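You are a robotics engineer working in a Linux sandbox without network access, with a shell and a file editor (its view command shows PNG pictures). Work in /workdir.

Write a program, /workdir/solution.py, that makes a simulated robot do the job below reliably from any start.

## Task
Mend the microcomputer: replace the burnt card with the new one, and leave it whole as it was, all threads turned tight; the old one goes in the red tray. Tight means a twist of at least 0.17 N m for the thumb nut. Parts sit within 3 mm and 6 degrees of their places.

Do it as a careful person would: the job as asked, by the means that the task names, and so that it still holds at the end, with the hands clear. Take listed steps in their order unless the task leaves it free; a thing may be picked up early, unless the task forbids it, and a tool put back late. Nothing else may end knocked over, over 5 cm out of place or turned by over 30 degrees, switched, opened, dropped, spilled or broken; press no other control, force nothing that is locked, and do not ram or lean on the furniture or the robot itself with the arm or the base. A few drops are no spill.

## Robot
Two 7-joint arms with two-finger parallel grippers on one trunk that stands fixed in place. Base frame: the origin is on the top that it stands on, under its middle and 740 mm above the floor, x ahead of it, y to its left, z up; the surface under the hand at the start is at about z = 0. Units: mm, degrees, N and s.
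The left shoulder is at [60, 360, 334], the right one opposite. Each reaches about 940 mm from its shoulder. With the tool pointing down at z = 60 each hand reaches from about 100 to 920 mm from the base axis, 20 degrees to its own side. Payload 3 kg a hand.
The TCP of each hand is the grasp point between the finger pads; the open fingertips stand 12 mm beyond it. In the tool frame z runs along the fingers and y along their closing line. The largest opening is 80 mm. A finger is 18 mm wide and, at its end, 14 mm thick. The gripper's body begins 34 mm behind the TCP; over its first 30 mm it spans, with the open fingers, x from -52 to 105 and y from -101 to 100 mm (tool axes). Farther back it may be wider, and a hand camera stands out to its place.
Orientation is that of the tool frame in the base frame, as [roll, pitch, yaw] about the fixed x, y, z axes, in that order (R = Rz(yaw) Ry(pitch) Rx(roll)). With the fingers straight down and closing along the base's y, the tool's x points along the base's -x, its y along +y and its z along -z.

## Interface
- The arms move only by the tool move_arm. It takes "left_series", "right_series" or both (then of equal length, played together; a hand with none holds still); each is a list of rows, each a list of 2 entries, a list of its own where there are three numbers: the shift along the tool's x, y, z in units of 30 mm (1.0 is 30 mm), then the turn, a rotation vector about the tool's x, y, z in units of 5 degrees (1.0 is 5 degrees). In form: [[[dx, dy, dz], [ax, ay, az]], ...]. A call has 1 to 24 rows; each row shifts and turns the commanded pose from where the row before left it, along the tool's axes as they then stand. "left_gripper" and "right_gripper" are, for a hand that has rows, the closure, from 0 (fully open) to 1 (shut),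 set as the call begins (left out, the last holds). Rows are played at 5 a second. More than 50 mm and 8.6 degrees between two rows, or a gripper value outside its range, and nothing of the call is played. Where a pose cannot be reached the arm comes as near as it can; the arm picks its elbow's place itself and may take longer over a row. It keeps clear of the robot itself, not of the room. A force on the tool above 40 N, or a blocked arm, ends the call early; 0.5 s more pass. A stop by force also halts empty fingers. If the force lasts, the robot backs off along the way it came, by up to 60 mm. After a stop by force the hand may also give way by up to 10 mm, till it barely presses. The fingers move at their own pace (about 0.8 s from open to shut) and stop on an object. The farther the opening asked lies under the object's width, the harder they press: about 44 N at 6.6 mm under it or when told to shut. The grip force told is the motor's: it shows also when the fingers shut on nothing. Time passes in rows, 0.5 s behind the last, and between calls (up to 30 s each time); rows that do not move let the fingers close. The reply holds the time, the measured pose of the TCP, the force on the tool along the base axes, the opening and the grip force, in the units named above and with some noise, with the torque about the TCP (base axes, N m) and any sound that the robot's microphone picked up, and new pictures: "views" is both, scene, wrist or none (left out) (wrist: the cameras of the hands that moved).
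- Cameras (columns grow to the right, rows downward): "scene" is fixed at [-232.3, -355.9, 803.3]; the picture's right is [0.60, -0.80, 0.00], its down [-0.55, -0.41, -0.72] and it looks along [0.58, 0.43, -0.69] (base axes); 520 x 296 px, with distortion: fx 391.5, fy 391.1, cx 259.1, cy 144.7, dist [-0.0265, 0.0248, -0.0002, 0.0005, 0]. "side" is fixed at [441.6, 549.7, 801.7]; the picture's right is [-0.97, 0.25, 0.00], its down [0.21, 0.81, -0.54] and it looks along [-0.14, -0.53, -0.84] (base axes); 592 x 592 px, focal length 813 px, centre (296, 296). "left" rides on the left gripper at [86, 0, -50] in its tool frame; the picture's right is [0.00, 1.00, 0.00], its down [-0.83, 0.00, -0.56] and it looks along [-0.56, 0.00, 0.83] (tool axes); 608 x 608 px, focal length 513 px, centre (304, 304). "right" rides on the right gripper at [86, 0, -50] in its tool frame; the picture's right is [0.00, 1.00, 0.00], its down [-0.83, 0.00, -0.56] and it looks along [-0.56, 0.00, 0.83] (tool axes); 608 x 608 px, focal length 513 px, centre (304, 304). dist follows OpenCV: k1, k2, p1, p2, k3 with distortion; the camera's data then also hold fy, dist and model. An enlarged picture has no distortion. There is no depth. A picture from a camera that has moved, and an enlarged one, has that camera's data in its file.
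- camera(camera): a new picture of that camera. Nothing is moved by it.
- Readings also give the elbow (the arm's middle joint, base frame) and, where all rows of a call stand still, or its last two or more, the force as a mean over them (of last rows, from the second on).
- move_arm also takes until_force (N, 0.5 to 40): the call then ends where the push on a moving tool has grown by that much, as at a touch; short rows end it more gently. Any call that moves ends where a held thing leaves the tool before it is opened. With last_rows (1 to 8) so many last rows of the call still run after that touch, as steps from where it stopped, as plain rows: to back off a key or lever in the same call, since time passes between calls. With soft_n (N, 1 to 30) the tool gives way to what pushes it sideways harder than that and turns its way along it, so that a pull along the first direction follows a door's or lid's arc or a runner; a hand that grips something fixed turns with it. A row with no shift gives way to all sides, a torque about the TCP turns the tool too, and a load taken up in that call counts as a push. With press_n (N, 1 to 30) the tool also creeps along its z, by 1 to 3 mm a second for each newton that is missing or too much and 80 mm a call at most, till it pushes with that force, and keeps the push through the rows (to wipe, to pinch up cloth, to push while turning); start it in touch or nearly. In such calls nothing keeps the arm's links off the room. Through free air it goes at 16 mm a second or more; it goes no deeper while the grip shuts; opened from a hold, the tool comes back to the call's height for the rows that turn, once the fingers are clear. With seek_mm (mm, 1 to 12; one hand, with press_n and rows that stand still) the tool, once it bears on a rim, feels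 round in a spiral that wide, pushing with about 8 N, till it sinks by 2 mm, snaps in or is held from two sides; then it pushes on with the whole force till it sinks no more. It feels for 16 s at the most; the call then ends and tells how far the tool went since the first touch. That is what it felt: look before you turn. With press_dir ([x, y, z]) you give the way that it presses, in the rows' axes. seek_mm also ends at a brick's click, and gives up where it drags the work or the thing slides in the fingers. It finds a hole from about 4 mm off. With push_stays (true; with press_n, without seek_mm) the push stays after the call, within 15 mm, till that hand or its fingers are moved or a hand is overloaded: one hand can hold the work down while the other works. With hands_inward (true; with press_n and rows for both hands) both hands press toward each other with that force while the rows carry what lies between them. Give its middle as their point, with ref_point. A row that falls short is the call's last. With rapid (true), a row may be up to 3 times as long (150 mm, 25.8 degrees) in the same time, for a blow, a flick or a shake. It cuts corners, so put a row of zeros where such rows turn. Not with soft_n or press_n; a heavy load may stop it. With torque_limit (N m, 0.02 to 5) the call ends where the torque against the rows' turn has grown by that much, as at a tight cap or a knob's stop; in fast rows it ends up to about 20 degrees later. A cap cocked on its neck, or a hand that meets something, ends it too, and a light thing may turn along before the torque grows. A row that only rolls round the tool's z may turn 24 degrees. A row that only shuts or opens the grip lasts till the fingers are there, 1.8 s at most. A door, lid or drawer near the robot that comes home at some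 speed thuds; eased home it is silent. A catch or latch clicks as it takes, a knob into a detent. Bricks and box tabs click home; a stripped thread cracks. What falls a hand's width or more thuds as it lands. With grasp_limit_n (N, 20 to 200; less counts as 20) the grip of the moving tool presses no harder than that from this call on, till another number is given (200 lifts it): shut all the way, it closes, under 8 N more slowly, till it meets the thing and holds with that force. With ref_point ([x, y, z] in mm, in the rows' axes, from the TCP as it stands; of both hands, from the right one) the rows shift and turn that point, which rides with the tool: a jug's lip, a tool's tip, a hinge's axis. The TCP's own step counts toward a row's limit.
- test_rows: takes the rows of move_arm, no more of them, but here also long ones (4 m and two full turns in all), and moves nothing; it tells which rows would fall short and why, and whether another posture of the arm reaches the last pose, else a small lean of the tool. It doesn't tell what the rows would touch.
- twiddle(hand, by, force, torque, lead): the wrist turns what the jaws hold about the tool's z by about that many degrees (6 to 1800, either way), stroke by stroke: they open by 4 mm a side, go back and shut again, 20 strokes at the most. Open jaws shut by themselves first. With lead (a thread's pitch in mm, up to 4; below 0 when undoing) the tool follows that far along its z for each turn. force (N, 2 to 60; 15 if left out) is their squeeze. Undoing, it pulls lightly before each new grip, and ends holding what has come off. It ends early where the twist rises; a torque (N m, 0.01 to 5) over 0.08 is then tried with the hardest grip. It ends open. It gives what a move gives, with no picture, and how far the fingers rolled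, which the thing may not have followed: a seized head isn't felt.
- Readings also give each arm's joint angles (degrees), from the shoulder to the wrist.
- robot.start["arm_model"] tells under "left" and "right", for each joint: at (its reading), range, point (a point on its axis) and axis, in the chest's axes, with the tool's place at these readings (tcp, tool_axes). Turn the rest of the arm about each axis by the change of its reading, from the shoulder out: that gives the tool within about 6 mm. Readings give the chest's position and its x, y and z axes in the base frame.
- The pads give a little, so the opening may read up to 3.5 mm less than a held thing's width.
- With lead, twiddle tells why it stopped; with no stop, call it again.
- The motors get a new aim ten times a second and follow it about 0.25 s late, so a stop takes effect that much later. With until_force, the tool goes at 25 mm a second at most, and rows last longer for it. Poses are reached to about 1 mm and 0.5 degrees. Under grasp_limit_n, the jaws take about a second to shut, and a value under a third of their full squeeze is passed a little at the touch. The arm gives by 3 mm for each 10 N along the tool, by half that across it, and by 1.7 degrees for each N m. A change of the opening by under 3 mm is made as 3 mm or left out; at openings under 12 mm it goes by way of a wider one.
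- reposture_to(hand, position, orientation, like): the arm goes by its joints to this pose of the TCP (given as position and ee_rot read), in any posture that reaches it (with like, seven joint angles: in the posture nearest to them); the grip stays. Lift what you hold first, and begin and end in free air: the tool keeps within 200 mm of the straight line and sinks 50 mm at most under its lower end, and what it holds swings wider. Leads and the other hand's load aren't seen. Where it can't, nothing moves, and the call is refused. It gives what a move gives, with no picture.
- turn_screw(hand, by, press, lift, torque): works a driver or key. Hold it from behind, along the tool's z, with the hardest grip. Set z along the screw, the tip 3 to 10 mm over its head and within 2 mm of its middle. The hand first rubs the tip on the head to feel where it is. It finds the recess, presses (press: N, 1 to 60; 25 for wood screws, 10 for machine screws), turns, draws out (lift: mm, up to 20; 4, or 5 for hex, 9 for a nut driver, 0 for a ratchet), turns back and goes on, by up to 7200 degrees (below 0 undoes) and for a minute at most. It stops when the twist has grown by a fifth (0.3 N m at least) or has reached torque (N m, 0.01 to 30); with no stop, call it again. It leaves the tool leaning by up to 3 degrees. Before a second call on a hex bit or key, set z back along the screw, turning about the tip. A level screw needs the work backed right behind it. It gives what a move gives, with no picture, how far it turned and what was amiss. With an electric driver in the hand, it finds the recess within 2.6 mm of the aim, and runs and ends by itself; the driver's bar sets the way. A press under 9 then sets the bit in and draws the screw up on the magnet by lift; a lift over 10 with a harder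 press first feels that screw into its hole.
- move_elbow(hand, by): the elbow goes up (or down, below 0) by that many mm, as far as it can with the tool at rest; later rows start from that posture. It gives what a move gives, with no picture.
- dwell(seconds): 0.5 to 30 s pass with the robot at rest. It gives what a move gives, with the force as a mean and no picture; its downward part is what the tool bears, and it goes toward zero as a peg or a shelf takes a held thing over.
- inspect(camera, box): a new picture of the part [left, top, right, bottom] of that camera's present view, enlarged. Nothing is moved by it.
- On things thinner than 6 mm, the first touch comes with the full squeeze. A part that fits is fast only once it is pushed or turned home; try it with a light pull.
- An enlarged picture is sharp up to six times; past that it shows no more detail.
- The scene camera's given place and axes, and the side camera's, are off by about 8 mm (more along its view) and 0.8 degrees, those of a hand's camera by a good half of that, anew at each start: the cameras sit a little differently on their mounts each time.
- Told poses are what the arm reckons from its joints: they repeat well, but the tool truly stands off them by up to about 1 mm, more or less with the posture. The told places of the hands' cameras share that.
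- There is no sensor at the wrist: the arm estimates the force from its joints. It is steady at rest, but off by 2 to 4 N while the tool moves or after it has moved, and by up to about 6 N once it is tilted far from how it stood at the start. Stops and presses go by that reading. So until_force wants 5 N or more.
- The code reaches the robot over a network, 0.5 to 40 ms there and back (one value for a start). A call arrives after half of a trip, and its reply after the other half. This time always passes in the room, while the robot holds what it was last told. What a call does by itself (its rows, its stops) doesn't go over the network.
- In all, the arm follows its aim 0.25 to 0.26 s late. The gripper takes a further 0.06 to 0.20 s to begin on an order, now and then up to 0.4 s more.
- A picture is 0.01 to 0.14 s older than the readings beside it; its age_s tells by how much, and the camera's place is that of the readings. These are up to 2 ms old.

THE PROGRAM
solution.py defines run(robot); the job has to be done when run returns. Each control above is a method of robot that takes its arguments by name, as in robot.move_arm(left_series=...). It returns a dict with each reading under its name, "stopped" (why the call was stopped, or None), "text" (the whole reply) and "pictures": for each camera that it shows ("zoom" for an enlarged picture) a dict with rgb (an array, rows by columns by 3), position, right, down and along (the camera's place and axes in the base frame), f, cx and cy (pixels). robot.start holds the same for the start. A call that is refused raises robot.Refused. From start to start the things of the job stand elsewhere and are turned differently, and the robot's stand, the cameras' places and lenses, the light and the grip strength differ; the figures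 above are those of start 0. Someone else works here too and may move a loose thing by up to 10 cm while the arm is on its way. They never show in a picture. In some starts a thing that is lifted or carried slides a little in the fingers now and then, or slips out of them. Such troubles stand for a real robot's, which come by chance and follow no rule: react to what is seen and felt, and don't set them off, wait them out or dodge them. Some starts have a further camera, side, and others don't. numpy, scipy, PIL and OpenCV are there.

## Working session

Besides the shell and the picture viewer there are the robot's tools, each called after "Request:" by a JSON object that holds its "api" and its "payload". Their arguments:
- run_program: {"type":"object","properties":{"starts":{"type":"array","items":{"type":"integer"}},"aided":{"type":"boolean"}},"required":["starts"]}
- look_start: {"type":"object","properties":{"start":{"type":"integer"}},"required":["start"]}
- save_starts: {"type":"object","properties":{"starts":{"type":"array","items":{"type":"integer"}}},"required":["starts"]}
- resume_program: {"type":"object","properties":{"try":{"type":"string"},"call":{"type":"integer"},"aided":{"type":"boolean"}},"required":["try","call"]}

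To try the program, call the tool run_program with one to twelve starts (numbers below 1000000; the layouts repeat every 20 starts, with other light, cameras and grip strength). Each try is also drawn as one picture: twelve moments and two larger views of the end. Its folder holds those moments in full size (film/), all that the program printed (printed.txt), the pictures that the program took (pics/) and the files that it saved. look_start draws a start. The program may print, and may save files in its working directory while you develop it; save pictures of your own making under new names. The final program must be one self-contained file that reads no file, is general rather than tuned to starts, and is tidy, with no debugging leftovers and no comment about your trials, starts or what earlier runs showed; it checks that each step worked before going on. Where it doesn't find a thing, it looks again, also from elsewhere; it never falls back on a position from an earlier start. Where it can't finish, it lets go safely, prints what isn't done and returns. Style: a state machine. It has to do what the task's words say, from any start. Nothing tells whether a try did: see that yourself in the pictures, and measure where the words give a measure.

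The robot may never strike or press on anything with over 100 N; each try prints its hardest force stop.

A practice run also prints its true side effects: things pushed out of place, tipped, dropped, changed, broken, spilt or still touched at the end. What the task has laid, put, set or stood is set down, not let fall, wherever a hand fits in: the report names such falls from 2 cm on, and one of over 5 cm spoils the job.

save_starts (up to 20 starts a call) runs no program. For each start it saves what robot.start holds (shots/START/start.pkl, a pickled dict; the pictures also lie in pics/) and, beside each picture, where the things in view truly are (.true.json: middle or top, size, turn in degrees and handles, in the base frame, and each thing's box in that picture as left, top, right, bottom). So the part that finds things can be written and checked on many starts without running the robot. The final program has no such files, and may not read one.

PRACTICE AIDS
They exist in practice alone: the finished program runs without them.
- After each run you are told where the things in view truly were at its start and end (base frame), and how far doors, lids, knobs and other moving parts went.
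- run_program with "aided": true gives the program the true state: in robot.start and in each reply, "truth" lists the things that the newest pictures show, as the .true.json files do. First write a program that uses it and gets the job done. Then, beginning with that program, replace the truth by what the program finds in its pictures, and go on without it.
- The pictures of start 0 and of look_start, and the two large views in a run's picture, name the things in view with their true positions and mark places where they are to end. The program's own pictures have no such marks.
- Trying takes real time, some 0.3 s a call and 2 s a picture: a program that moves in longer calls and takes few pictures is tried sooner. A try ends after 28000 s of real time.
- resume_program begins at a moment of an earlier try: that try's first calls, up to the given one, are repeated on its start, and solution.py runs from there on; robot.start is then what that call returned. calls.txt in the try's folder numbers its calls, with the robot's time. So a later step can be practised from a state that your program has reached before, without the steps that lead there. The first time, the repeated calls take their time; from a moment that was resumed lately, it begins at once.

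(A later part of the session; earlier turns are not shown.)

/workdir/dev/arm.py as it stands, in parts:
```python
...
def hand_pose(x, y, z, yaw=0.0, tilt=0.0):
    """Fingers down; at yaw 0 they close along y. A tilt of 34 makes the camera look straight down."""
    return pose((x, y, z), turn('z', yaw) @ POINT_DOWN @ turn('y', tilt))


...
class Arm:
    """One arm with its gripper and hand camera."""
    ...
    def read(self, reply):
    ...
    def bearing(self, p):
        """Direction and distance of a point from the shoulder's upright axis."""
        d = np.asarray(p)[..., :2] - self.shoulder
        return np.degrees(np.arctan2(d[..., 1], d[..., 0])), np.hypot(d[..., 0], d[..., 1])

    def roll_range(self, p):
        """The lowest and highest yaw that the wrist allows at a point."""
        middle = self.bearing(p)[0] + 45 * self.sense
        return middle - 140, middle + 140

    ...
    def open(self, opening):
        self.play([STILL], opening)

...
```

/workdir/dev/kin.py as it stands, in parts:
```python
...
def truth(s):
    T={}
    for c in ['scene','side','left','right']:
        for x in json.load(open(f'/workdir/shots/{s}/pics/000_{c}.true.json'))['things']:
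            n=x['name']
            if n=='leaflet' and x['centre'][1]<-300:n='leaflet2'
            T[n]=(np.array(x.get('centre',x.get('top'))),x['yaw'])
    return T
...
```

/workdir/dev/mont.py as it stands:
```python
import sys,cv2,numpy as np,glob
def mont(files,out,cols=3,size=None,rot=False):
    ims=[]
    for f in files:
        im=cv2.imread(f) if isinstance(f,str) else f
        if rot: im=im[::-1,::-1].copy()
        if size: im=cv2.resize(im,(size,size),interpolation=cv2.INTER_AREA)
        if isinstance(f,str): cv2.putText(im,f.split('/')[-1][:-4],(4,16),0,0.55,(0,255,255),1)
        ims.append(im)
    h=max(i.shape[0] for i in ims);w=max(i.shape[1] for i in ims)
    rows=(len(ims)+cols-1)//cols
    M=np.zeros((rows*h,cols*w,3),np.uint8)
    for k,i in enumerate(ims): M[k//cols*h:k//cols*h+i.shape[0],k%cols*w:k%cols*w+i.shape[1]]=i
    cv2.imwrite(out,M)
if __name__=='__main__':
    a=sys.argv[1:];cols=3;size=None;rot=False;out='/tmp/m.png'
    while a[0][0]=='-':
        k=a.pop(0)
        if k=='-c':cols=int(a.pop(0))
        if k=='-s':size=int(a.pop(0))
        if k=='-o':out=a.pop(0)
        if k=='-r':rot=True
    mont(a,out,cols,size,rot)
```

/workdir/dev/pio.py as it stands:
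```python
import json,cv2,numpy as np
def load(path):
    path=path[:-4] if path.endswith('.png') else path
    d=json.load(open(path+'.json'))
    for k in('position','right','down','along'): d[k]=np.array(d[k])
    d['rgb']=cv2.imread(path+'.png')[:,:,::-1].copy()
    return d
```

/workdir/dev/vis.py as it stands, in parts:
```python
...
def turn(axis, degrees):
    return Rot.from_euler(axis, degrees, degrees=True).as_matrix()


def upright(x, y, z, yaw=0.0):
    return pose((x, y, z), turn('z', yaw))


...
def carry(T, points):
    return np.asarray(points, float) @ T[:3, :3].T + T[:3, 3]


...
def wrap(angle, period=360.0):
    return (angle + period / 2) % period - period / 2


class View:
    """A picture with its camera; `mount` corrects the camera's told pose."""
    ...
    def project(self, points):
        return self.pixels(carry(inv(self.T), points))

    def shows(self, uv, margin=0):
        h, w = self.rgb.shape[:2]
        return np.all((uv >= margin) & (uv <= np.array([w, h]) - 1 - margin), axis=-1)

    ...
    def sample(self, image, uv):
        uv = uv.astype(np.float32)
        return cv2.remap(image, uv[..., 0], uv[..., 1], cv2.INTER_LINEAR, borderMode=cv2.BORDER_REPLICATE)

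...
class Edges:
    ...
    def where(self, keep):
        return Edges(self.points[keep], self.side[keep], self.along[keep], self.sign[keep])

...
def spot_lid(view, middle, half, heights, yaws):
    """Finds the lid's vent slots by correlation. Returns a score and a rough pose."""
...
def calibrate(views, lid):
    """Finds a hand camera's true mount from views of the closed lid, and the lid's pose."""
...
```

Request:
{"api": "run_program", "payload": {"starts": [21,22,29,33,35,38,39,30], "aided": true}}

```text
start 21: the program crashed; ended at 36 s after 25 calls; force stops 0; side effects: none; picture: runs/008_start21/film.png
truly, at the start (base frame, mm): cage lid middle [180.0, 40.0, 115.0], turned -90.0 degrees; new card middle [89.0, 186.0, 41.0], turned -96.0 degrees; serial card middle [180.0, -2.0, 66.0], turned -90.0 degrees; thumb nut middle [180.0, 112.0, 114.0], turned -90.0 degrees; thumb nut middle [180.0, -32.0, 114.0], turned -90.0 degrees; red tray top [114.0, -157.0, 4.0], turned 69.0 degrees; leaflet middle [444.0, 163.0, 133.0], turned -86.0 degrees; white rig board middle [323.0, -310.0, 11.0], turned -88.0 degrees
truly, at the end (base frame, mm): cage lid middle [180.0, 40.0, 115.0], turned -90.0 degrees; processor card middle [180.0, 82.0, 66.0], turned -90.0 degrees; new card middle [89.0, 186.0, 41.0], turned -96.0 degrees; program card middle [180.0, 26.0, 66.0], turned -90.0 degrees; serial card middle [180.0, -2.0, 66.0], turned -90.0 degrees; thumb nut middle [180.0, 112.0, 114.0], turned -90.0 degrees; thumb nut middle [180.0, -32.0, 114.0], turned -90.0 degrees; burnt card middle [180.0, 54.0, 66.0], turned -90.0 degrees; red tray top [114.0, -157.0, 4.0], turned 69.0 degrees; card cage middle [180.0, 40.0, 58.0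], turned -90.0 degrees; card stand middle [89.0, 186.0, 22.0], turned -96.0 degrees; leaflet middle [444.0, 163.0, 133.0], turned -86.0 degrees; red tray middle [114.0, -157.0, 13.0], turned -111.0 degrees; teal t-shirt middle [205.0, 740.0, 24.0], its own corners (two of the hem, then the upper outer ends) [[220.0, 731.0, 28.0], [13.0, 774.0, 2.0], [135.0, 842.0, 1.0], [215.0, 838.0, 69.0]], the middle of its top edge [137.0, 893.0, 24.0], 21% lying open; nylon spacer middle [161.0, -257.0, 8.0], turned -90.0 degrees
Traceback (most recent call last):
  File "solution.py", line 515, in run
    R.swing(hand_pose(240, 340, 330, 90))
    ~~~~~~~^^^^^^^^^^^^^^^^^^^^^^^^^^^^^^
  File "solution.py", line 462, in swing
    self.read(self.robot.reposture_to(
              ~~~~~~~~~~~~~~~~~~~~~~~^
  File "solution.py", line 331, in g
    r = f(**kw)
Refused: it found no way there; nothing moved

start 22: the program crashed; ended at 36 s after 25 calls; force stops 0; side effects: none; picture: runs/008_start22/film.png
truly, at the start (base frame, mm): cage lid middle [280.0, 90.0, 115.0], turned -90.0 degrees; processor card middle [280.0, 132.0, 66.0], turned -90.0 degrees; new card middle [241.0, 236.0, 41.0], turned -92.0 degrees; program card middle [280.0, 76.0, 66.0], turned -90.0 degrees; serial card middle [280.0, 48.0, 66.0], turned -90.0 degrees; thumb nut middle [280.0, 162.0, 114.0], turned -90.0 degrees; thumb nut middle [280.0, 18.0, 114.0], turned -90.0 degrees; burnt card middle [280.0, 104.0, 66.0], turned -90.0 degrees; red tray top [213.0, -75.0, 4.0], turned 79.0 degrees; leaflet middle [616.0, 37.0, 133.0], turned -100.0 degrees; white rig board middle [423.0, -260.0, 11.0], turned -88.0 degrees; red rig board middle [333.0, -260.0, 11.0], turned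 -93.0 degrees; card cage middle [280.0, 90.0, 58.0], turned -90.0 degrees; card stand middle [241.0, 237.0, 22.0], turned -92.0 degrees; leaflet middle [640.0, -420.0, 133.0], turned -90.0 degrees; nylon spacer middle [261.0, -207.0, 8.0], turned -90.0 degrees
truly, at the end (base frame, mm): cage lid middle [280.0, 90.0, 115.0], turned -90.0 degrees; processor card middle [280.0, 132.0, 66.0], turned -90.0 degrees; new card middle [241.0, 236.0, 41.0], turned -92.0 degrees; program card middle [280.0, 76.0, 66.0], turned -90.0 degrees; serial card middle [280.0, 48.0, 66.0], turned -90.0 degrees; thumb nut middle [280.0, 162.0, 114.0], turned -90.0 degrees; thumb nut middle [280.0, 18.0, 114.0], turned -90.0 degrees; burnt card middle [280.0, 104.0, 66.0], turned -90.0 degrees; red tray top [213.0, -75.0, 4.0], turned 79.0 degrees; card cage middle [280.0, 90.0, 58.0], turned -90.0 degrees; card stand middle [241.0, 237.0, 22.0], turned -92.0 degrees; red tray middle [213.0, -75.0, 13.0], turned -101.0 degrees; leaflet middle [616.0, 37.0, 133.0], turned -100.0 degrees; teal t-shirt middle [305.0, 790.0, 24.0], its own corners (two of the hem, then the upper outer ends) [[321.0, 781.0, 28.0], [113.0, 824.0, 2.0], [235.0, 892.0, 1.0], [316.0, 888.0, 69.0]], the middle of its top edge [237.0, 943.0, 24.0], 21% lying open; nylon spacer middle [261.0, -207.0, 8.0], turned -90.0 degrees
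truly, parts that move: white kit box left front ear turns from 90 (shut) to 0 (open) degrees: -0 at the start, -0 to -0 on the way, -0 at the end; white kit box left side turns from 90 (shut) to 0 (open) degrees: 0 at the start, 0 to 0 on the way, 0 at the end
Traceback (most recent call last):
  File "solution.py", line 515, in run
    R.swing(hand_pose(240, 340, 330, 90))
    ~~~~~~~^^^^^^^^^^^^^^^^^^^^^^^^^^^^^^
  File "solution.py", line 462, in swing
    self.read(self.robot.reposture_to(
              ~~~~~~~~~~~~~~~~~~~~~~~^
  File "solution.py", line 331, in g
    r = f(**kw)
Refused: it found no way there; nothing moved

start 29: the program crashed; ended at 37 s after 25 calls; force stops 0; side effects: none; picture: runs/008_start29/film.png
truly, at the start (base frame, mm): cage lid middle [180.0, 40.0, 115.0], turned -90.0 degrees; processor card middle [180.0, 82.0, 66.0], turned -90.0 degrees; new card middle [198.0, 197.0, 41.0], turned -109.0 degrees; program card middle [180.0, 26.0, 66.0], turned -90.0 degrees; serial card middle [180.0, -2.0, 66.0], turned -90.0 degrees; thumb nut middle [180.0, 112.0, 114.0], turned -90.0 degrees; thumb nut middle [180.0, -32.0, 114.0], turned -90.0 degrees; burnt card middle [180.0, 54.0, 66.0], turned -90.0 degrees; red tray top [161.0, -127.0, 4.0], turned 100.0 degrees; leaflet middle [426.0, 8.0, 133.0], turned -94.0 degrees; leaflet middle [540.0, -470.0, 133.0], turned -90.0 degrees; white rig board middle [323.0, -310.0, 11.0], turned -88.0 degrees; red rig board middle [233.0, -310.0, 11.0], turned -93.0 degrees
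truly, at the end (base frame, mm): cage lid middle [180.0, 40.0, 115.0], turned -90.0 degrees; processor card middle [180.0, 82.0, 66.0], turned -90.0 degrees; new card middle [198.0, 197.0, 41.0], turned -109.0 degrees; program card middle [180.0, 26.0, 66.0], turned -90.0 degrees; serial card middle [180.0, -2.0, 66.0], turned -90.0 degrees; thumb nut middle [180.0, 112.0, 114.0], turned -90.0 degrees; thumb nut middle [180.0, -32.0, 114.0], turned -90.0 degrees; burnt card middle [180.0, 54.0, 66.0], turned -90.0 degrees; red tray top [161.0, -127.0, 4.0], turned 100.0 degrees; card cage middle [180.0, 40.0, 58.0], turned -90.0 degrees; leaflet middle [426.0, 8.0, 133.0], turned -94.0 degrees; card stand middle [198.0, 198.0, 22.0], turned -109.0 degrees; red tray middle [161.0, -127.0, 13.0], turned -80.0 degrees; teal t-shirt middle [205.0, 740.0, 24.0], its own corners (two of the hem, then the upper outer ends) [[221.0, 731.0, 28.0], [13.0, 774.0, 2.0], [135.0, 842.0, 1.0], [216.0, 838.0, 69.0]], the middle of its top edge [137.0, 893.0, 24.0], 21% lying open
Traceback (most recent call last):
  File "solution.py", line 515, in run
    R.swing(hand_pose(240, 340, 330, 90))
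    ~~~~~~~^^^^^^^^^^^^^^^^^^^^^^^^^^^^^^
  File "solution.py", line 462, in swing
    self.read(self.robot.reposture_to(
              ~~~~~~~~~~~~~~~~~~~~~~~^
  File "solution.py", line 331, in g
    r = f(**kw)
Refused: it found no way there; nothing moved

start 33: the program crashed; ended at 35 s after 25 calls; force stops 0; side effects: none; picture: runs/008_start33/film.png
truly, at the start (base frame, mm): cage lid middle [280.0, 40.0, 115.0], turned -90.0 degrees; processor card middle [280.0, 82.0, 66.0], turned -90.0 degrees; new card middle [292.0, 207.0, 41.0], turned -72.0 degrees; program card middle [280.0, 26.0, 66.0], turned -90.0 degrees; serial card middle [280.0, -2.0, 66.0], turned -90.0 degrees; thumb nut middle [280.0, 112.0, 114.0], turned -90.0 degrees; thumb nut middle [280.0, -32.0, 114.0], turned -90.0 degrees; burnt card middle [280.0, 54.0, 66.0], turned -90.0 degrees; red tray top [332.0, -161.0, 4.0], turned 86.0 degrees; leaflet middle [577.0, 145.0, 133.0], turned -71.0 degrees; card stand middle [292.0, 207.0, 22.0], turned -72.0 degrees; red tray middle [332.0, -161.0, 13.0], turned -94.0 degrees; card cage middle [280.0, 40.0, 58.0], turned -90.0 degrees; white rig board middle [423.0, -310.0, 11.0], turned -88.0 degrees; red rig board middle [333.0, -310.0, 11.0], turned -93.0 degrees; nylon spacer middle [261.0, -257.0, 8.0], turned -90.0 degrees
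truly, at the end (base frame, mm): cage lid middle [280.0, 40.0, 115.0], turned -90.0 degrees; processor card middle [280.0, 82.0, 66.0], turned -90.0 degrees; new card middle [292.0, 207.0, 41.0], turned -72.0 degrees; program card middle [280.0, 26.0, 66.0], turned -90.0 degrees; serial card middle [280.0, -2.0, 66.0], turned -90.0 degrees; thumb nut middle [280.0, 112.0, 114.0], turned -90.0 degrees; thumb nut middle [280.0, -32.0, 114.0], turned -90.0 degrees; burnt card middle [280.0, 54.0, 66.0], turned -90.0 degrees; red tray top [332.0, -161.0, 4.0], turned 86.0 degrees; card cage middle [280.0, 40.0, 58.0], turned -90.0 degrees; card stand middle [292.0, 207.0, 22.0], turned -72.0 degrees; red tray middle [332.0, -161.0, 13.0], turned -94.0 degrees; leaflet middle [577.0, 145.0, 133.0], turned -71.0 degrees; teal t-shirt middle [305.0, 740.0, 24.0], its own corners (two of the hem, then the upper outer ends) [[320.0, 731.0, 28.0], [113.0, 774.0, 2.0], [235.0, 843.0, 1.0], [315.0, 838.0, 69.0]], the middle of its top edge [237.0, 893.0, 24.0], 21% lying open; nylon spacer middle [261.0, -257.0, 8.0], turned -90.0 degrees
Traceback (most recent call last):
  File "solution.py", line 515, in run
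    R.swing(hand_pose(240, 340, 330, 90))
    ~~~~~~~^^^^^^^^^^^^^^^^^^^^^^^^^^^^^^
  File "solution.py", line 462, in swing
    self.read(self.robot.reposture_to(
              ~~~~~~~~~~~~~~~~~~~~~~~^
  File "solution.py", line 331, in g
    r = f(**kw)
Refused: it found no way there; nothing moved

start 35: the program crashed; ended at 36 s after 25 calls; force stops 0; side effects: none; picture: runs/008_start35/film.png
truly, at the start (base frame, mm): cage lid middle [180.0, -10.0, 115.0], turned -90.0 degrees; processor card middle [180.0, 32.0, 66.0], turned -90.0 degrees; new card middle [128.0, 171.0, 41.0], turned -86.0 degrees; program card middle [180.0, -24.0, 66.0], turned -90.0 degrees; serial card middle [180.0, -52.0, 66.0], turned -90.0 degrees; thumb nut middle [180.0, 62.0, 114.0], turned -90.0 degrees; thumb nut middle [180.0, -82.0, 114.0], turned -90.0 degrees; burnt card middle [180.0, 4.0, 66.0], turned -90.0 degrees; red tray top [140.0, -199.0, 4.0], turned 114.0 degrees; leaflet middle [417.0, -26.0, 133.0], turned -72.0 degrees; leaflet middle [540.0, -520.0, 133.0], turned -90.0 degrees; white rig board middle [323.0, -360.0, 11.0], turned -88.0 degrees; red rig board middle [233.0, -360.0, 11.0], turned -93.0 degrees
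truly, at the end (base frame, mm): cage lid middle [180.0, -10.0, 115.0], turned -90.0 degrees; processor card middle [180.0, 32.0, 66.0], turned -90.0 degrees; new card middle [128.0, 171.0, 41.0], turned -86.0 degrees; program card middle [180.0, -24.0, 66.0], turned -90.0 degrees; serial card middle [180.0, -52.0, 66.0], turned -90.0 degrees; thumb nut middle [180.0, 62.0, 114.0], turned -90.0 degrees; thumb nut middle [180.0, -82.0, 114.0], turned -90.0 degrees; burnt card middle [180.0, 4.0, 66.0], turned -90.0 degrees; red tray top [140.0, -199.0, 4.0], turned 114.0 degrees; card cage middle [180.0, -10.0, 58.0], turned -90.0 degrees; leaflet middle [417.0, -26.0, 133.0], turned -72.0 degrees; card stand middle [128.0, 171.0, 22.0], turned -86.0 degrees; red tray middle [140.0, -199.0, 13.0], turned -66.0 degrees; teal t-shirt middle [205.0, 690.0, 24.0], its own corners (two of the hem, then the upper outer ends) [[220.0, 681.0, 28.0], [13.0, 724.0, 2.0], [135.0, 792.0, 1.0], [215.0, 788.0, 69.0]], the middle of its top edge [137.0, 843.0, 24.0], 21% lying open; nylon spacer middle [161.0, -307.0, 8.0], turned -90.0 degrees
Traceback (most recent call last):
  File "solution.py", line 515, in run
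    R.swing(hand_pose(240, 340, 330, 90))
    ~~~~~~~^^^^^^^^^^^^^^^^^^^^^^^^^^^^^^
  File "solution.py", line 462, in swing
    self.read(self.robot.reposture_to(
              ~~~~~~~~~~~~~~~~~~~~~~~^
  File "solution.py", line 331, in g
    r = f(**kw)
Refused: it found no way there; nothing moved

start 38: the program crashed; ended at 38 s after 25 calls; force stops 0; side effects: none; picture: runs/008_start38/film.png
truly, at the start (base frame, mm): cage lid middle [230.0, 90.0, 115.0], turned -90.0 degrees; processor card middle [230.0, 132.0, 66.0], turned -90.0 degrees; new card middle [102.0, 117.0, 41.0], turned -128.0 degrees; program card middle [230.0, 76.0, 66.0], turned -90.0 degrees; serial card middle [230.0, 48.0, 66.0], turned -90.0 degrees; thumb nut middle [230.0, 162.0, 114.0], turned -90.0 degrees; thumb nut middle [230.0, 18.0, 114.0], turned -90.0 degrees; burnt card middle [230.0, 104.0, 66.0], turned -90.0 degrees; red tray top [263.0, -102.0, 4.0], turned 118.0 degrees; leaflet middle [515.0, 185.0, 133.0], turned -85.0 degrees; leaflet middle [590.0, -420.0, 133.0], turned -90.0 degrees; white rig board middle [373.0, -260.0, 11.0], turned -88.0 degrees; card cage middle [230.0, 90.0, 58.0], turned -90.0 degrees
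truly, at the end (base frame, mm): cage lid middle [230.0, 90.0, 115.0], turned -90.0 degrees; processor card middle [230.0, 132.0, 66.0], turned -90.0 degrees; new card middle [102.0, 117.0, 41.0], turned -128.0 degrees; program card middle [230.0, 76.0, 66.0], turned -90.0 degrees; serial card middle [230.0, 48.0, 66.0], turned -90.0 degrees; thumb nut middle [230.0, 162.0, 114.0], turned -90.0 degrees; thumb nut middle [230.0, 18.0, 114.0], turned -90.0 degrees; burnt card middle [230.0, 104.0, 66.0], turned -90.0 degrees; red tray top [263.0, -102.0, 4.0], turned 118.0 degrees; card cage middle [230.0, 90.0, 58.0], turned -90.0 degrees; card stand middle [102.0, 118.0, 22.0], turned -128.0 degrees; red tray middle [263.0, -102.0, 13.0], turned -62.0 degrees; leaflet middle [515.0, 185.0, 133.0], turned -85.0 degrees; teal t-shirt middle [255.0, 790.0, 24.0], its own corners (two of the hem, then the upper outer ends) [[271.0, 781.0, 28.0], [63.0, 824.0, 2.0], [185.0, 892.0, 1.0], [266.0, 888.0, 69.0]], the middle of its top edge [187.0, 943.0, 24.0], 21% lying open; nylon spacer middle [211.0, -207.0, 8.0], turned -90.0 degrees
truly, parts that move: white kit box left side turns from 90 (shut) to 0 (open) degrees: 0 at the start, 0 to 0 on the way, 0 at the end
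Traceback (most recent call last):
  File "solution.py", line 515, in run
    R.swing(hand_pose(240, 340, 330, 90))
    ~~~~~~~^^^^^^^^^^^^^^^^^^^^^^^^^^^^^^
  File "solution.py", line 462, in swing
    self.read(self.robot.reposture_to(
              ~~~~~~~~~~~~~~~~~~~~~~~^
  File "solution.py", line 331, in g
    r = f(**kw)
Refused: it found no way there; nothing moved

start 39: the program crashed; ended at 36 s after 25 calls; force stops 0; side effects: none; picture: runs/008_start39/film.png
truly, at the start (base frame, mm): cage lid middle [230.0, 90.0, 115.0], turned -90.0 degrees; processor card middle [230.0, 132.0, 66.0], turned -90.0 degrees; new card middle [272.0, 271.0, 41.0], turned -87.0 degrees; program card middle [230.0, 76.0, 66.0], turned -90.0 degrees; serial card middle [230.0, 48.0, 66.0], turned -90.0 degrees; thumb nut middle [230.0, 162.0, 114.0], turned -90.0 degrees; thumb nut middle [230.0, 18.0, 114.0], turned -90.0 degrees; burnt card middle [230.0, 104.0, 66.0], turned -90.0 degrees; red tray top [176.0, -107.0, 4.0], turned 90.0 degrees; leaflet middle [517.0, 87.0, 133.0], turned -96.0 degrees; card stand middle [272.0, 271.0, 22.0], turned -87.0 degrees; leaflet middle [590.0, -420.0, 133.0], turned -90.0 degrees
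truly, at the end (base frame, mm): cage lid middle [230.0, 90.0, 115.0], turned -90.0 degrees; processor card middle [230.0, 132.0, 66.0], turned -90.0 degrees; new card middle [272.0, 271.0, 41.0], turned -87.0 degrees; program card middle [230.0, 76.0, 66.0], turned -90.0 degrees; serial card middle [230.0, 48.0, 66.0], turned -90.0 degrees; thumb nut middle [230.0, 162.0, 114.0], turned -90.0 degrees; thumb nut middle [230.0, 18.0, 114.0], turned -90.0 degrees; burnt card middle [230.0, 104.0, 66.0], turned -90.0 degrees; red tray top [176.0, -107.0, 4.0], turned 90.0 degrees; card cage middle [230.0, 90.0, 58.0], turned -90.0 degrees; card stand middle [272.0, 271.0, 22.0], turned -87.0 degrees; leaflet middle [517.0, 87.0, 133.0], turned -96.0 degrees; red tray middle [176.0, -107.0, 13.0], turned -90.0 degrees; teal t-shirt middle [255.0, 790.0, 24.0], its own corners (two of the hem, then the upper outer ends) [[270.0, 781.0, 28.0], [63.0, 824.0, 2.0], [185.0, 892.0, 1.0], [265.0, 888.0, 69.0]], the middle of its top edge [187.0, 943.0, 24.0], 21% lying open; nylon spacer middle [211.0, -207.0, 8.0], turned -90.0 degrees
Traceback (most recent call last):
  File "solution.py", line 515, in run
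    R.swing(hand_pose(240, 340, 330, 90))
    ~~~~~~~^^^^^^^^^^^^^^^^^^^^^^^^^^^^^^
  File "solution.py", line 462, in swing
    self.read(self.robot.reposture_to(
              ~~~~~~~~~~~~~~~~~~~~~~~^
  File "solution.py", line 331, in g
    r = f(**kw)
Refused: it found no way there; nothing moved

start 30: the program crashed; ended at 36 s after 25 calls; force stops 0; side effects: none; picture: runs/008_start30/film.png
truly, at the start (base frame, mm): cage lid middle [280.0, 90.0, 115.0], turned -90.0 degrees; processor card middle [280.0, 132.0, 66.0], turned -90.0 degrees; new card middle [144.0, 150.0, 41.0], turned -61.0 degrees; program card middle [280.0, 76.0, 66.0], turned -90.0 degrees; serial card middle [280.0, 48.0, 66.0], turned -90.0 degrees; thumb nut middle [280.0, 162.0, 114.0], turned -90.0 degrees; thumb nut middle [280.0, 18.0, 114.0], turned -90.0 degrees; burnt card middle [280.0, 104.0, 66.0], turned -90.0 degrees; red tray top [174.0, -77.0, 4.0], turned 93.0 degrees; leaflet middle [527.0, 118.0, 133.0], turned -86.0 degrees; leaflet middle [640.0, -420.0, 133.0], turned -90.0 degrees; white rig board middle [423.0, -260.0, 11.0], turned -88.0 degrees; red rig board middle [333.0, -260.0, 11.0], turned -93.0 degrees
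truly, at the end (base frame, mm): cage lid middle [280.0, 90.0, 115.0], turned -90.0 degrees; processor card middle [280.0, 132.0, 66.0], turned -90.0 degrees; new card middle [144.0, 150.0, 41.0], turned -61.0 degrees; program card middle [280.0, 76.0, 66.0], turned -90.0 degrees; serial card middle [280.0, 48.0, 66.0], turned -90.0 degrees; thumb nut middle [280.0, 162.0, 114.0], turned -90.0 degrees; thumb nut middle [280.0, 18.0, 114.0], turned -90.0 degrees; burnt card middle [280.0, 104.0, 66.0], turned -90.0 degrees; red tray top [174.0, -77.0, 4.0], turned 93.0 degrees; card cage middle [280.0, 90.0, 58.0], turned -90.0 degrees; leaflet middle [527.0, 118.0, 133.0], turned -86.0 degrees; card stand middle [144.0, 150.0, 22.0], turned -61.0 degrees; red tray middle [174.0, -77.0, 13.0], turned -87.0 degrees; teal t-shirt middle [305.0, 790.0, 24.0], its own corners (two of the hem, then the upper outer ends) [[321.0, 781.0, 28.0], [113.0, 824.0, 2.0], [235.0, 892.0, 1.0], [316.0, 888.0, 69.0]], the middle of its top edge [237.0, 943.0, 24.0], 21% lying open
Traceback (most recent call last):
  File "solution.py", line 515, in run
    R.swing(hand_pose(240, 340, 330, 90))
    ~~~~~~~^^^^^^^^^^^^^^^^^^^^^^^^^^^^^^
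  File "solution.py", line 462, in swing
    self.read(self.robot.reposture_to(
              ~~~~~~~~~~~~~~~~~~~~~~~^
  File "solution.py", line 331, in g
    r = f(**kw)
Refused: it found no way there; nothing moved
```

```bash
cd /workdir && grep -v "TRUE\|picture" runs/008_start38/log.txt | cut -c1-200 | sed 's/F\[.*g[0-9]* q/q/'; python dev/mont.py -r -c 6 -s 300 $(for s in 21 35 38 39; do ls runs/008_start$s/pics/*_left.png | sed -n '2,4p'; done)
```

```text
  #0 t0.0 L __init__ p[409.8 319.8 372.3] y0.0 q[6, -37, 0, 147, 0, 69, 6] 
  #0 t0.0 R __init__ p[611.4 -138.9 342.4] y-0.1 q[17, 7, 4, 107, 0, 65, 22] 
  #1 t0.8 L go<rise p[409.7 320.0 400.2] y0.0 q[6, -37, 0, 143, 0, 73, 6] 
  #2 t1.5 R go<rise<stand_by p[611.3 -139.0 380.5] y-0.1 q[17, 6, 4, 103, 0, 70, 22] 
  #3 t4.1 R swing<stand_by p[440.7 -359.4 400.1] y-0.2 q[0, -32, 0, 139, 0, 72, 0] 
  #4 t7.2 R swing<stand_by p[101.8 -837.8 400.1] y-84.9 q[-85, -14, 0, 124, 0, 69, 0] 
  #5 t8.8 L swing p[390.3 369.9 430.0] y-0.2 q[-1, -18, 0, 121, 0, 110, -1] 
  #7 t11.3 L swing p[319.8 130.0 429.9] y-0.2 q[59, -22, -24, 124, 11, 102, 38] 
  #9 t13.5 L swing p[299.5 -110.1 430.0] y-0.1 q[31, 6, 22, 97, 24, 97, 52] 
0.8931800127029419 [228.00 89.00 105.00 | 0.00 0.00 0.00]
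  #11 t16.2 L swing p[227.8 88.7 329.7] y0.1 q[59, -42, 0, 157, 0, 65, 58] 
  #12 t17.4 L go p[227.6 89.3 220.7] y0.1 q[58, -31, 0, 167, 0, 44, 58] 
  #14 t18.7 L roll p[227.3 89.7 220.7] y-90.5 q[75, -33, -20, 167, -15, 45, -21] 
  #16 t20.1 L roll p[227.5 89.5 220.2] y-180.7 q[90, -37, -37, 166, -29, 49, -101] 
mount [0.19 0.07 -4.44 | -0.21 0.12 -0.02] lid [229.52 90.75 105.00 | 0.00 0.00 -0.32]
  #18 t22.2 L roll p[227.8 89.5 220.0] y-89.5 q[74, -33, -19, 167, -14, 45, -20] 
  #19 t23.1 L go p[227.7 103.2 150.2] y-90.5 q[73, -21, -21, 172, -16, 28, -22] 
  #20 t24.8 L go<rise<stand_by p[227.6 103.0 380.4] y-90.5 q[74, -48, -14, 152, -11, 75, -22] 
  #21 t27.7 L swing<stand_by p[440.2 359.8 399.9] y0.2 q[0, -32, 0, 139, 0, 72, 0] 
  #22 t31.0 L swing<stand_by p[101.6 838.1 400.3] y85.2 q[-84, -14, 0, 124, 0, 70, 0] 
  #23 t34.9 R swing<step_in p[439.5 -360.4 399.8] y0.1 q[0, -32, 0, 140, 0, 72, 0] 
  #24 t37.5 R swing p[227.6 89.1 329.7] y90.0 q[66, -11, 2, 131, 0, 59, -20] 
```

View /tmp/m.png

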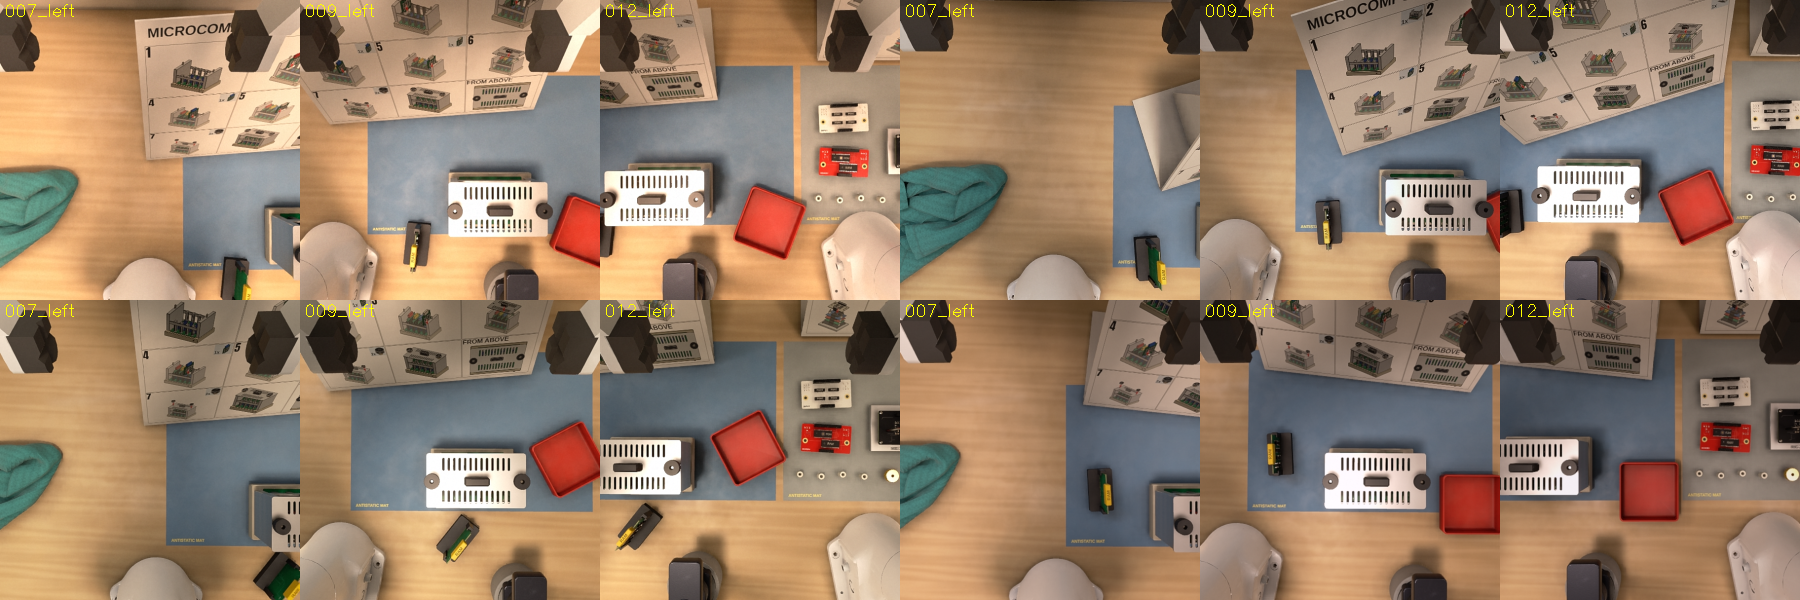

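```bash
cd /workdir/dev && cat > t6.py <<'EOF'
from tools import *
ims=[]
for s in (21,35,38,39):
    fs=sorted(glob.glob(f'/workdir/runs/008_start{s}/pics/*_left.png'))[1:4]
    for f in fs:
        v=View(load(f));L=np.log(cv2.GaussianBlur(v.rgb,(0,0),1.2)+2)
        a=L[...,0]-L[...,2];b=2*L[...,1]-L[...,0]-L[...,2]
        im=cv2.applyColorMap(np.clip((a+.6)/1.8*255,0,255).astype('u1'),cv2.COLORMAP_TURBO)
        ims.append(im)
    a_=[];H=np.histogram2d(a.ravel(),b.ravel(),(200,200),[[-1,2],[-1,1]])[0]
mont(ims,'/tmp/m.png',6,300,True)
EOF
python t6.py
```

```text
(no output)
```

View /tmp/m.png

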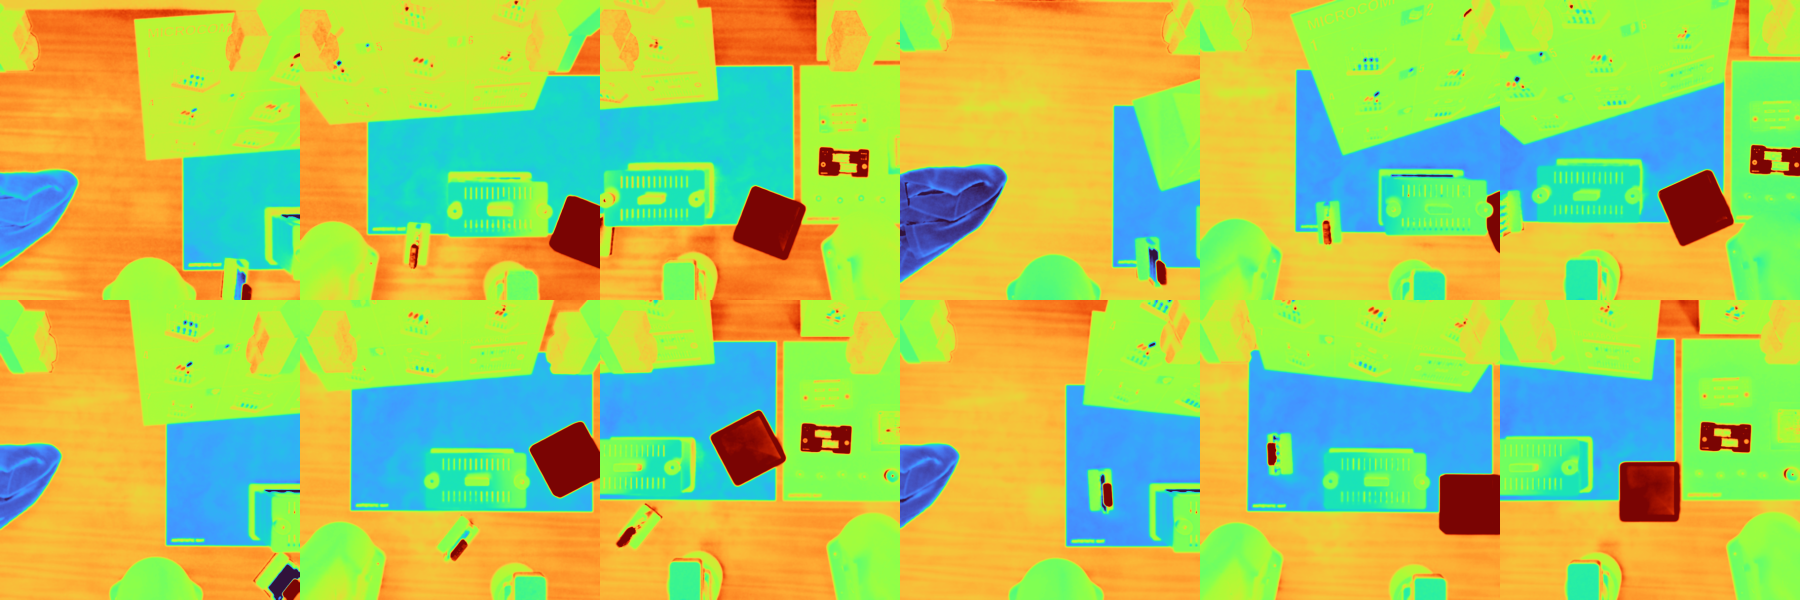

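```bash
cd /workdir/dev && cat > room.py <<'EOF'


def block(xs, ys, zs, step=12.0):
    """Points that fill a box given by three (low, high) pairs."""
    axes = [np.linspace(low, high, int(np.ceil((high - low) / step)) + 1) for low, high in (xs, ys, zs)]
    return np.stack(np.meshgrid(*axes, indexing='ij'), -1).reshape(-1, 3)


HAND_BODY = np.vstack([block((-52, 52), (-101, 101), (-34, -34), 18), block((60, 105), (-22, 22), (-34, -34), 15)])


def hues(view):
    """Red against blue and green against both, as logarithms: these hardly change in shadow."""
    r, g, b = np.moveaxis(np.log(cv2.GaussianBlur(view.rgb, (0, 0), 1.2) + 2), -1, 0)
    return np.dstack([r - b, 2 * g - r - b])


def clear_of_fingers(view, points):
    """True where the open fingers do not hide a point."""
    uv = view.project(points)
    return view.shows(uv, 2) & ((uv[..., 1] < 440) | (np.abs(uv[..., 0] - 304) < 140))


class Room:
    """Heights of what stands on the bench, on a grid; what was not seen to be bare top counts as tall."""
    CELL = 4.0
    CORNER = np.array([-60.0, -620.0])
    SHAPE = (190, 340)

    def __init__(self, views, cage):
        self.xy = self.CORNER + self.CELL * np.stack(np.indices(self.SHAPE), -1)
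        floor = np.dstack([self.xy, np.zeros(self.SHAPE)])
        seen = np.array([clear_of_fingers(v, floor) for v in views])
        warm, green = np.moveaxis([v.sample(hues(v), v.project(floor)) for v in views], -1, 0)
        plain = seen & (np.abs(green - np.median(green[seen])) < 0.3)
        mat, wood = np.percentile(warm[plain], (6, 80))
        bare = plain & ((np.abs(warm - mat) < 0.16) | (np.abs(warm - wood - 0.14) < 0.33))
        blocked = cv2.morphologyEx((~bare.any(0)).astype(np.uint8), cv2.MORPH_OPEN, np.ones((3, 3)))
        self.fixed = np.where(seen.any(0), 130.0 * blocked, 400.0)
        self.add_leaflet(blocked * seen.any(0), 1 - blocked)
        for centre, radius in (((-20, 0), 50), ((60, 360), 100), ((60, -360), 100)):
            self.fixed[np.linalg.norm(self.xy - centre, axis=-1) < radius] = 400
        self.things = {}

    def add_leaflet(self, blocked, bare):
        """Finds the leaning board of the leaflet, the one tall thing near the work, as a wedge."""
        steps = self.CELL * np.arange(-70, 71)
        grid = np.stack(np.meshgrid(steps, steps, indexing='ij'), -1)
        evidence = cv2.copyMakeBorder(np.float32(blocked) - bare, 70, 70, 70, 70, cv2.BORDER_CONSTANT)
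        best = (0, None)
        for yaw in range(-40, 41, 2):
            depth, along = np.moveaxis(grid @ turn('z', yaw)[:2, :2], -1, 0)
            board = (depth >= 0) & (depth < 60) & (np.abs(along) < 210)
            around = (depth > -30) & (depth < 60) & (np.abs(along) < 240)
            score = cv2.matchTemplate(evidence, np.float32(2 * board) - around, cv2.TM_CCORR) / around.sum()
            cell = np.unravel_index(score.argmax(), score.shape)
            if score[cell] > best[0]:
                best = (score[cell], upright(*self.xy[cell], 0, yaw))
        self.leaflet = best
        if best[0] > 0.6:
            depth, along = self.local(best[1])
            wedge = (depth > 0) & (np.abs(along) < 215)
            self.fixed[wedge] = np.where(depth > 200, 400, np.minimum(2 * depth + 15, 270))[wedge]

    def local(self, T):
        return np.moveaxis((self.xy - T[:2, 3]) @ T[:2, :2], -1, 0)

    def covered(self, T, half):
        x, y = self.local(T)
        return (np.abs(x) <= half[0]) & (np.abs(y) <= half[1])

    def place(self, name, T, half, height):
        """Notes where a known thing stands now. The first time, it takes the place of its blot in the map."""
        if name not in self.things:
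            self.fixed[self.covered(T, np.add(half, 14)) & (self.fixed == 130)] = 0
        self.things[name] = self.covered(T, half) * height

    def heights(self, margin):
        top = np.max([self.fixed, *self.things.values()], 0)
        size = 2 * round(margin / self.CELL) + 1
        return cv2.dilate(top, cv2.getStructuringElement(cv2.MORPH_ELLIPSE, (size, size)))

    def gap(self, points, margin=10):
        """How far each set of points (..., n, 3) stays above what stands within `margin` of it."""
        cells = np.round((points[..., :2] - self.CORNER) / self.CELL).astype(int)
        i, j = np.moveaxis(np.clip(cells, 0, np.subtract(self.SHAPE, 1)), -1, 0)
        return np.min(points[..., 2] - self.heights(margin)[i, j], -1)

    def spots(self, arm, outline, grip_height, near):
        """Where the arm could set down a thing with this outline (tool frame): (cost, tool pose), or None."""
        places = self.xy[::3, ::3].reshape(-1, 2)
        radius = arm.bearing(places)[1]
        places = places[(radius > 325) & (radius < 700) & (np.linalg.norm(places + arm.shoulder * [-1, 1], axis=1) > 280)]
        best = None
        for yaw in range(0, 360, 15):
            T = hand_pose(0, 0, grip_height, yaw)
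            shift = np.c_[places, np.zeros(len(places))][:, None]
            body, thing = carry(T, HAND_BODY) + shift, carry(T, outline) * [1, 1, 0] + shift
            room = sum((self.gap(body, margin) > 8) & (self.gap(thing, margin + 8) > -1) for margin in (10, 18, 28, 40))
            low, high = arm.roll_range(places)
            roll = np.abs(wrap(yaw - (low + high) / 2))
            cost = np.linalg.norm(places - near, axis=1) - 50 * room + 0.2 * roll
            cost[(room == 0) | (roll > 125)] = np.inf
            k = cost.argmin()
            if np.isfinite(cost[k]) and (best is None or cost[k] < best[0]):
                best = (cost[k], hand_pose(*places[k], grip_height, yaw))
        return best
EOF
cat > lib.py <<'EOF'
import glob,pickle,time
from pio import load
from mont import mont
src=''.join(open('/workdir/dev/'+f).read() for f in open('/workdir/dev/parts').read().split())
def trace(*a):pass
def note(*a):print(*a)
exec(compile(src,'parts','exec'))
np.set_printoptions(precision=2,suppress=True,linewidth=200)
def show(T):
    if T is None: return 'None'
    return '[%.2f %.2f %.2f | %.2f %.2f %.2f]' % (*T[:3, 3], *Rot.from_matrix(T[:3, :3]).as_euler('xyz', degrees=True))
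class FakeRobot:
    start=pickle.load(open('/workdir/shots/0/start.pkl','rb'))
def pics(d,h): return [f for f in sorted(glob.glob(f'/workdir/runs/{d}/pics/*_{h}.png')) if '/000_' not in f]
EOF
echo "vis.py arm.py room.py" > parts
cat > t7.py <<'EOF'
from lib import *
from kin import truth
L,R=Arm(FakeRobot,'left'),Arm(FakeRobot,'right')
NUT=block((-12,12),(-34,34),(0,0));LID=block((-82,82),(-45,45),(0,0))
ims=[]
for s in (21,22,29,30,33,35,38,39):
    fs=pics(f'008_start{s}','left')
    vs=[View(load(f)) for f in fs]
    sc,lid=spot_lid(vs[1],(230,15),150,[105],np.arange(-90,90,3.))
    m,lid=calibrate(vs[3:6],lid)
    vs=[View(load(f),m) for f in fs]
    t=time.time()
    room=Room(vs[:3],lid);T=truth(s%20)
    room.place('cage',lid,(54,84),128)
    room.place('stand',upright(*T['new card'][0],T['new card'][1]),(24,42),76)
    room.place('tray',upright(*T['red tray'][0],T['red tray'][1]),(58,58),26)
    t1=time.time()
    out=[room.spots(R,NUT,15,lid[:2,3]),room.spots(L,NUT,15,lid[:2,3]),room.spots(R,LID,17,lid[:2,3]),room.spots(L,LID,17,lid[:2,3])]
    print(s,'%.2f'%room.leaflet[0],show(room.leaflet[1]),[None if o is None else (int(o[0]),o[1][:2,3].astype(int).tolist()) for o in out],'%.1f %.1f'%(t1-t,time.time()-t1))
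    H=room.heights(0);im=cv2.applyColorMap(np.clip(H/400*255,0,255).astype('u1'),cv2.COLORMAP_TURBO);im=cv2.resize(im,None,fx=2,fy=2,interpolation=0)
    for o,c,P in zip(out,[(0,0,255),(0,255,0),(255,0,255),(255,255,255)],[NUT,NUT,LID,LID]):
        if o:
            for p in carry(o[1],np.vstack([HAND_BODY[::2],P])): cv2.circle(im,tuple(((p[:2]-room.CORNER)/2)[::-1].astype(int)),1,c,-1)
    ims.append(im[::-1,::-1].copy())
mont(ims,'/tmp/m.png',3)
EOF
python t7.py
```

```text
21 0.83 [348.00 156.00 0.00 | 0.00 0.00 4.00] [(71, [264, -104]), (63, [288, -140]), None, None] 0.1 7.0
22 0.82 [520.00 56.00 0.00 | 0.00 0.00 -10.00] [(12, [408, 232]), (8, [408, 232]), (103, [408, 244]), (49, [420, 292])] 0.1 7.0
29 0.79 [328.00 16.00 0.00 | 0.00 0.00 -4.00] [None, (160, [384, 328]), None, (197, [396, 364])] 0.1 7.0
30 0.84 [428.00 112.00 0.00 | 0.00 0.00 4.00] [(97, [288, -56]), (123, [120, 28]), None, (254, [384, 424])] 0.1 7.0
33 0.78 [484.00 116.00 0.00 | 0.00 0.00 18.00] [(18, [144, 88]), (54, [408, -8]), None, (143, [144, -92])] 0.1 7.0
35 0.81 [324.00 -48.00 0.00 | 0.00 0.00 18.00] [None, (177, [384, 304]), None, (226, [396, 352])] 0.1 7.1
38 0.89 [420.00 176.00 0.00 | 0.00 0.00 4.00] [(136, [312, 232]), (131, [348, 208]), None, None] 0.1 6.9
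39 0.91 [420.00 96.00 0.00 | 0.00 0.00 -6.00] [(110, [288, -56]), (131, [288, -80]), None, (209, [384, 412])] 0.1 7.1
```

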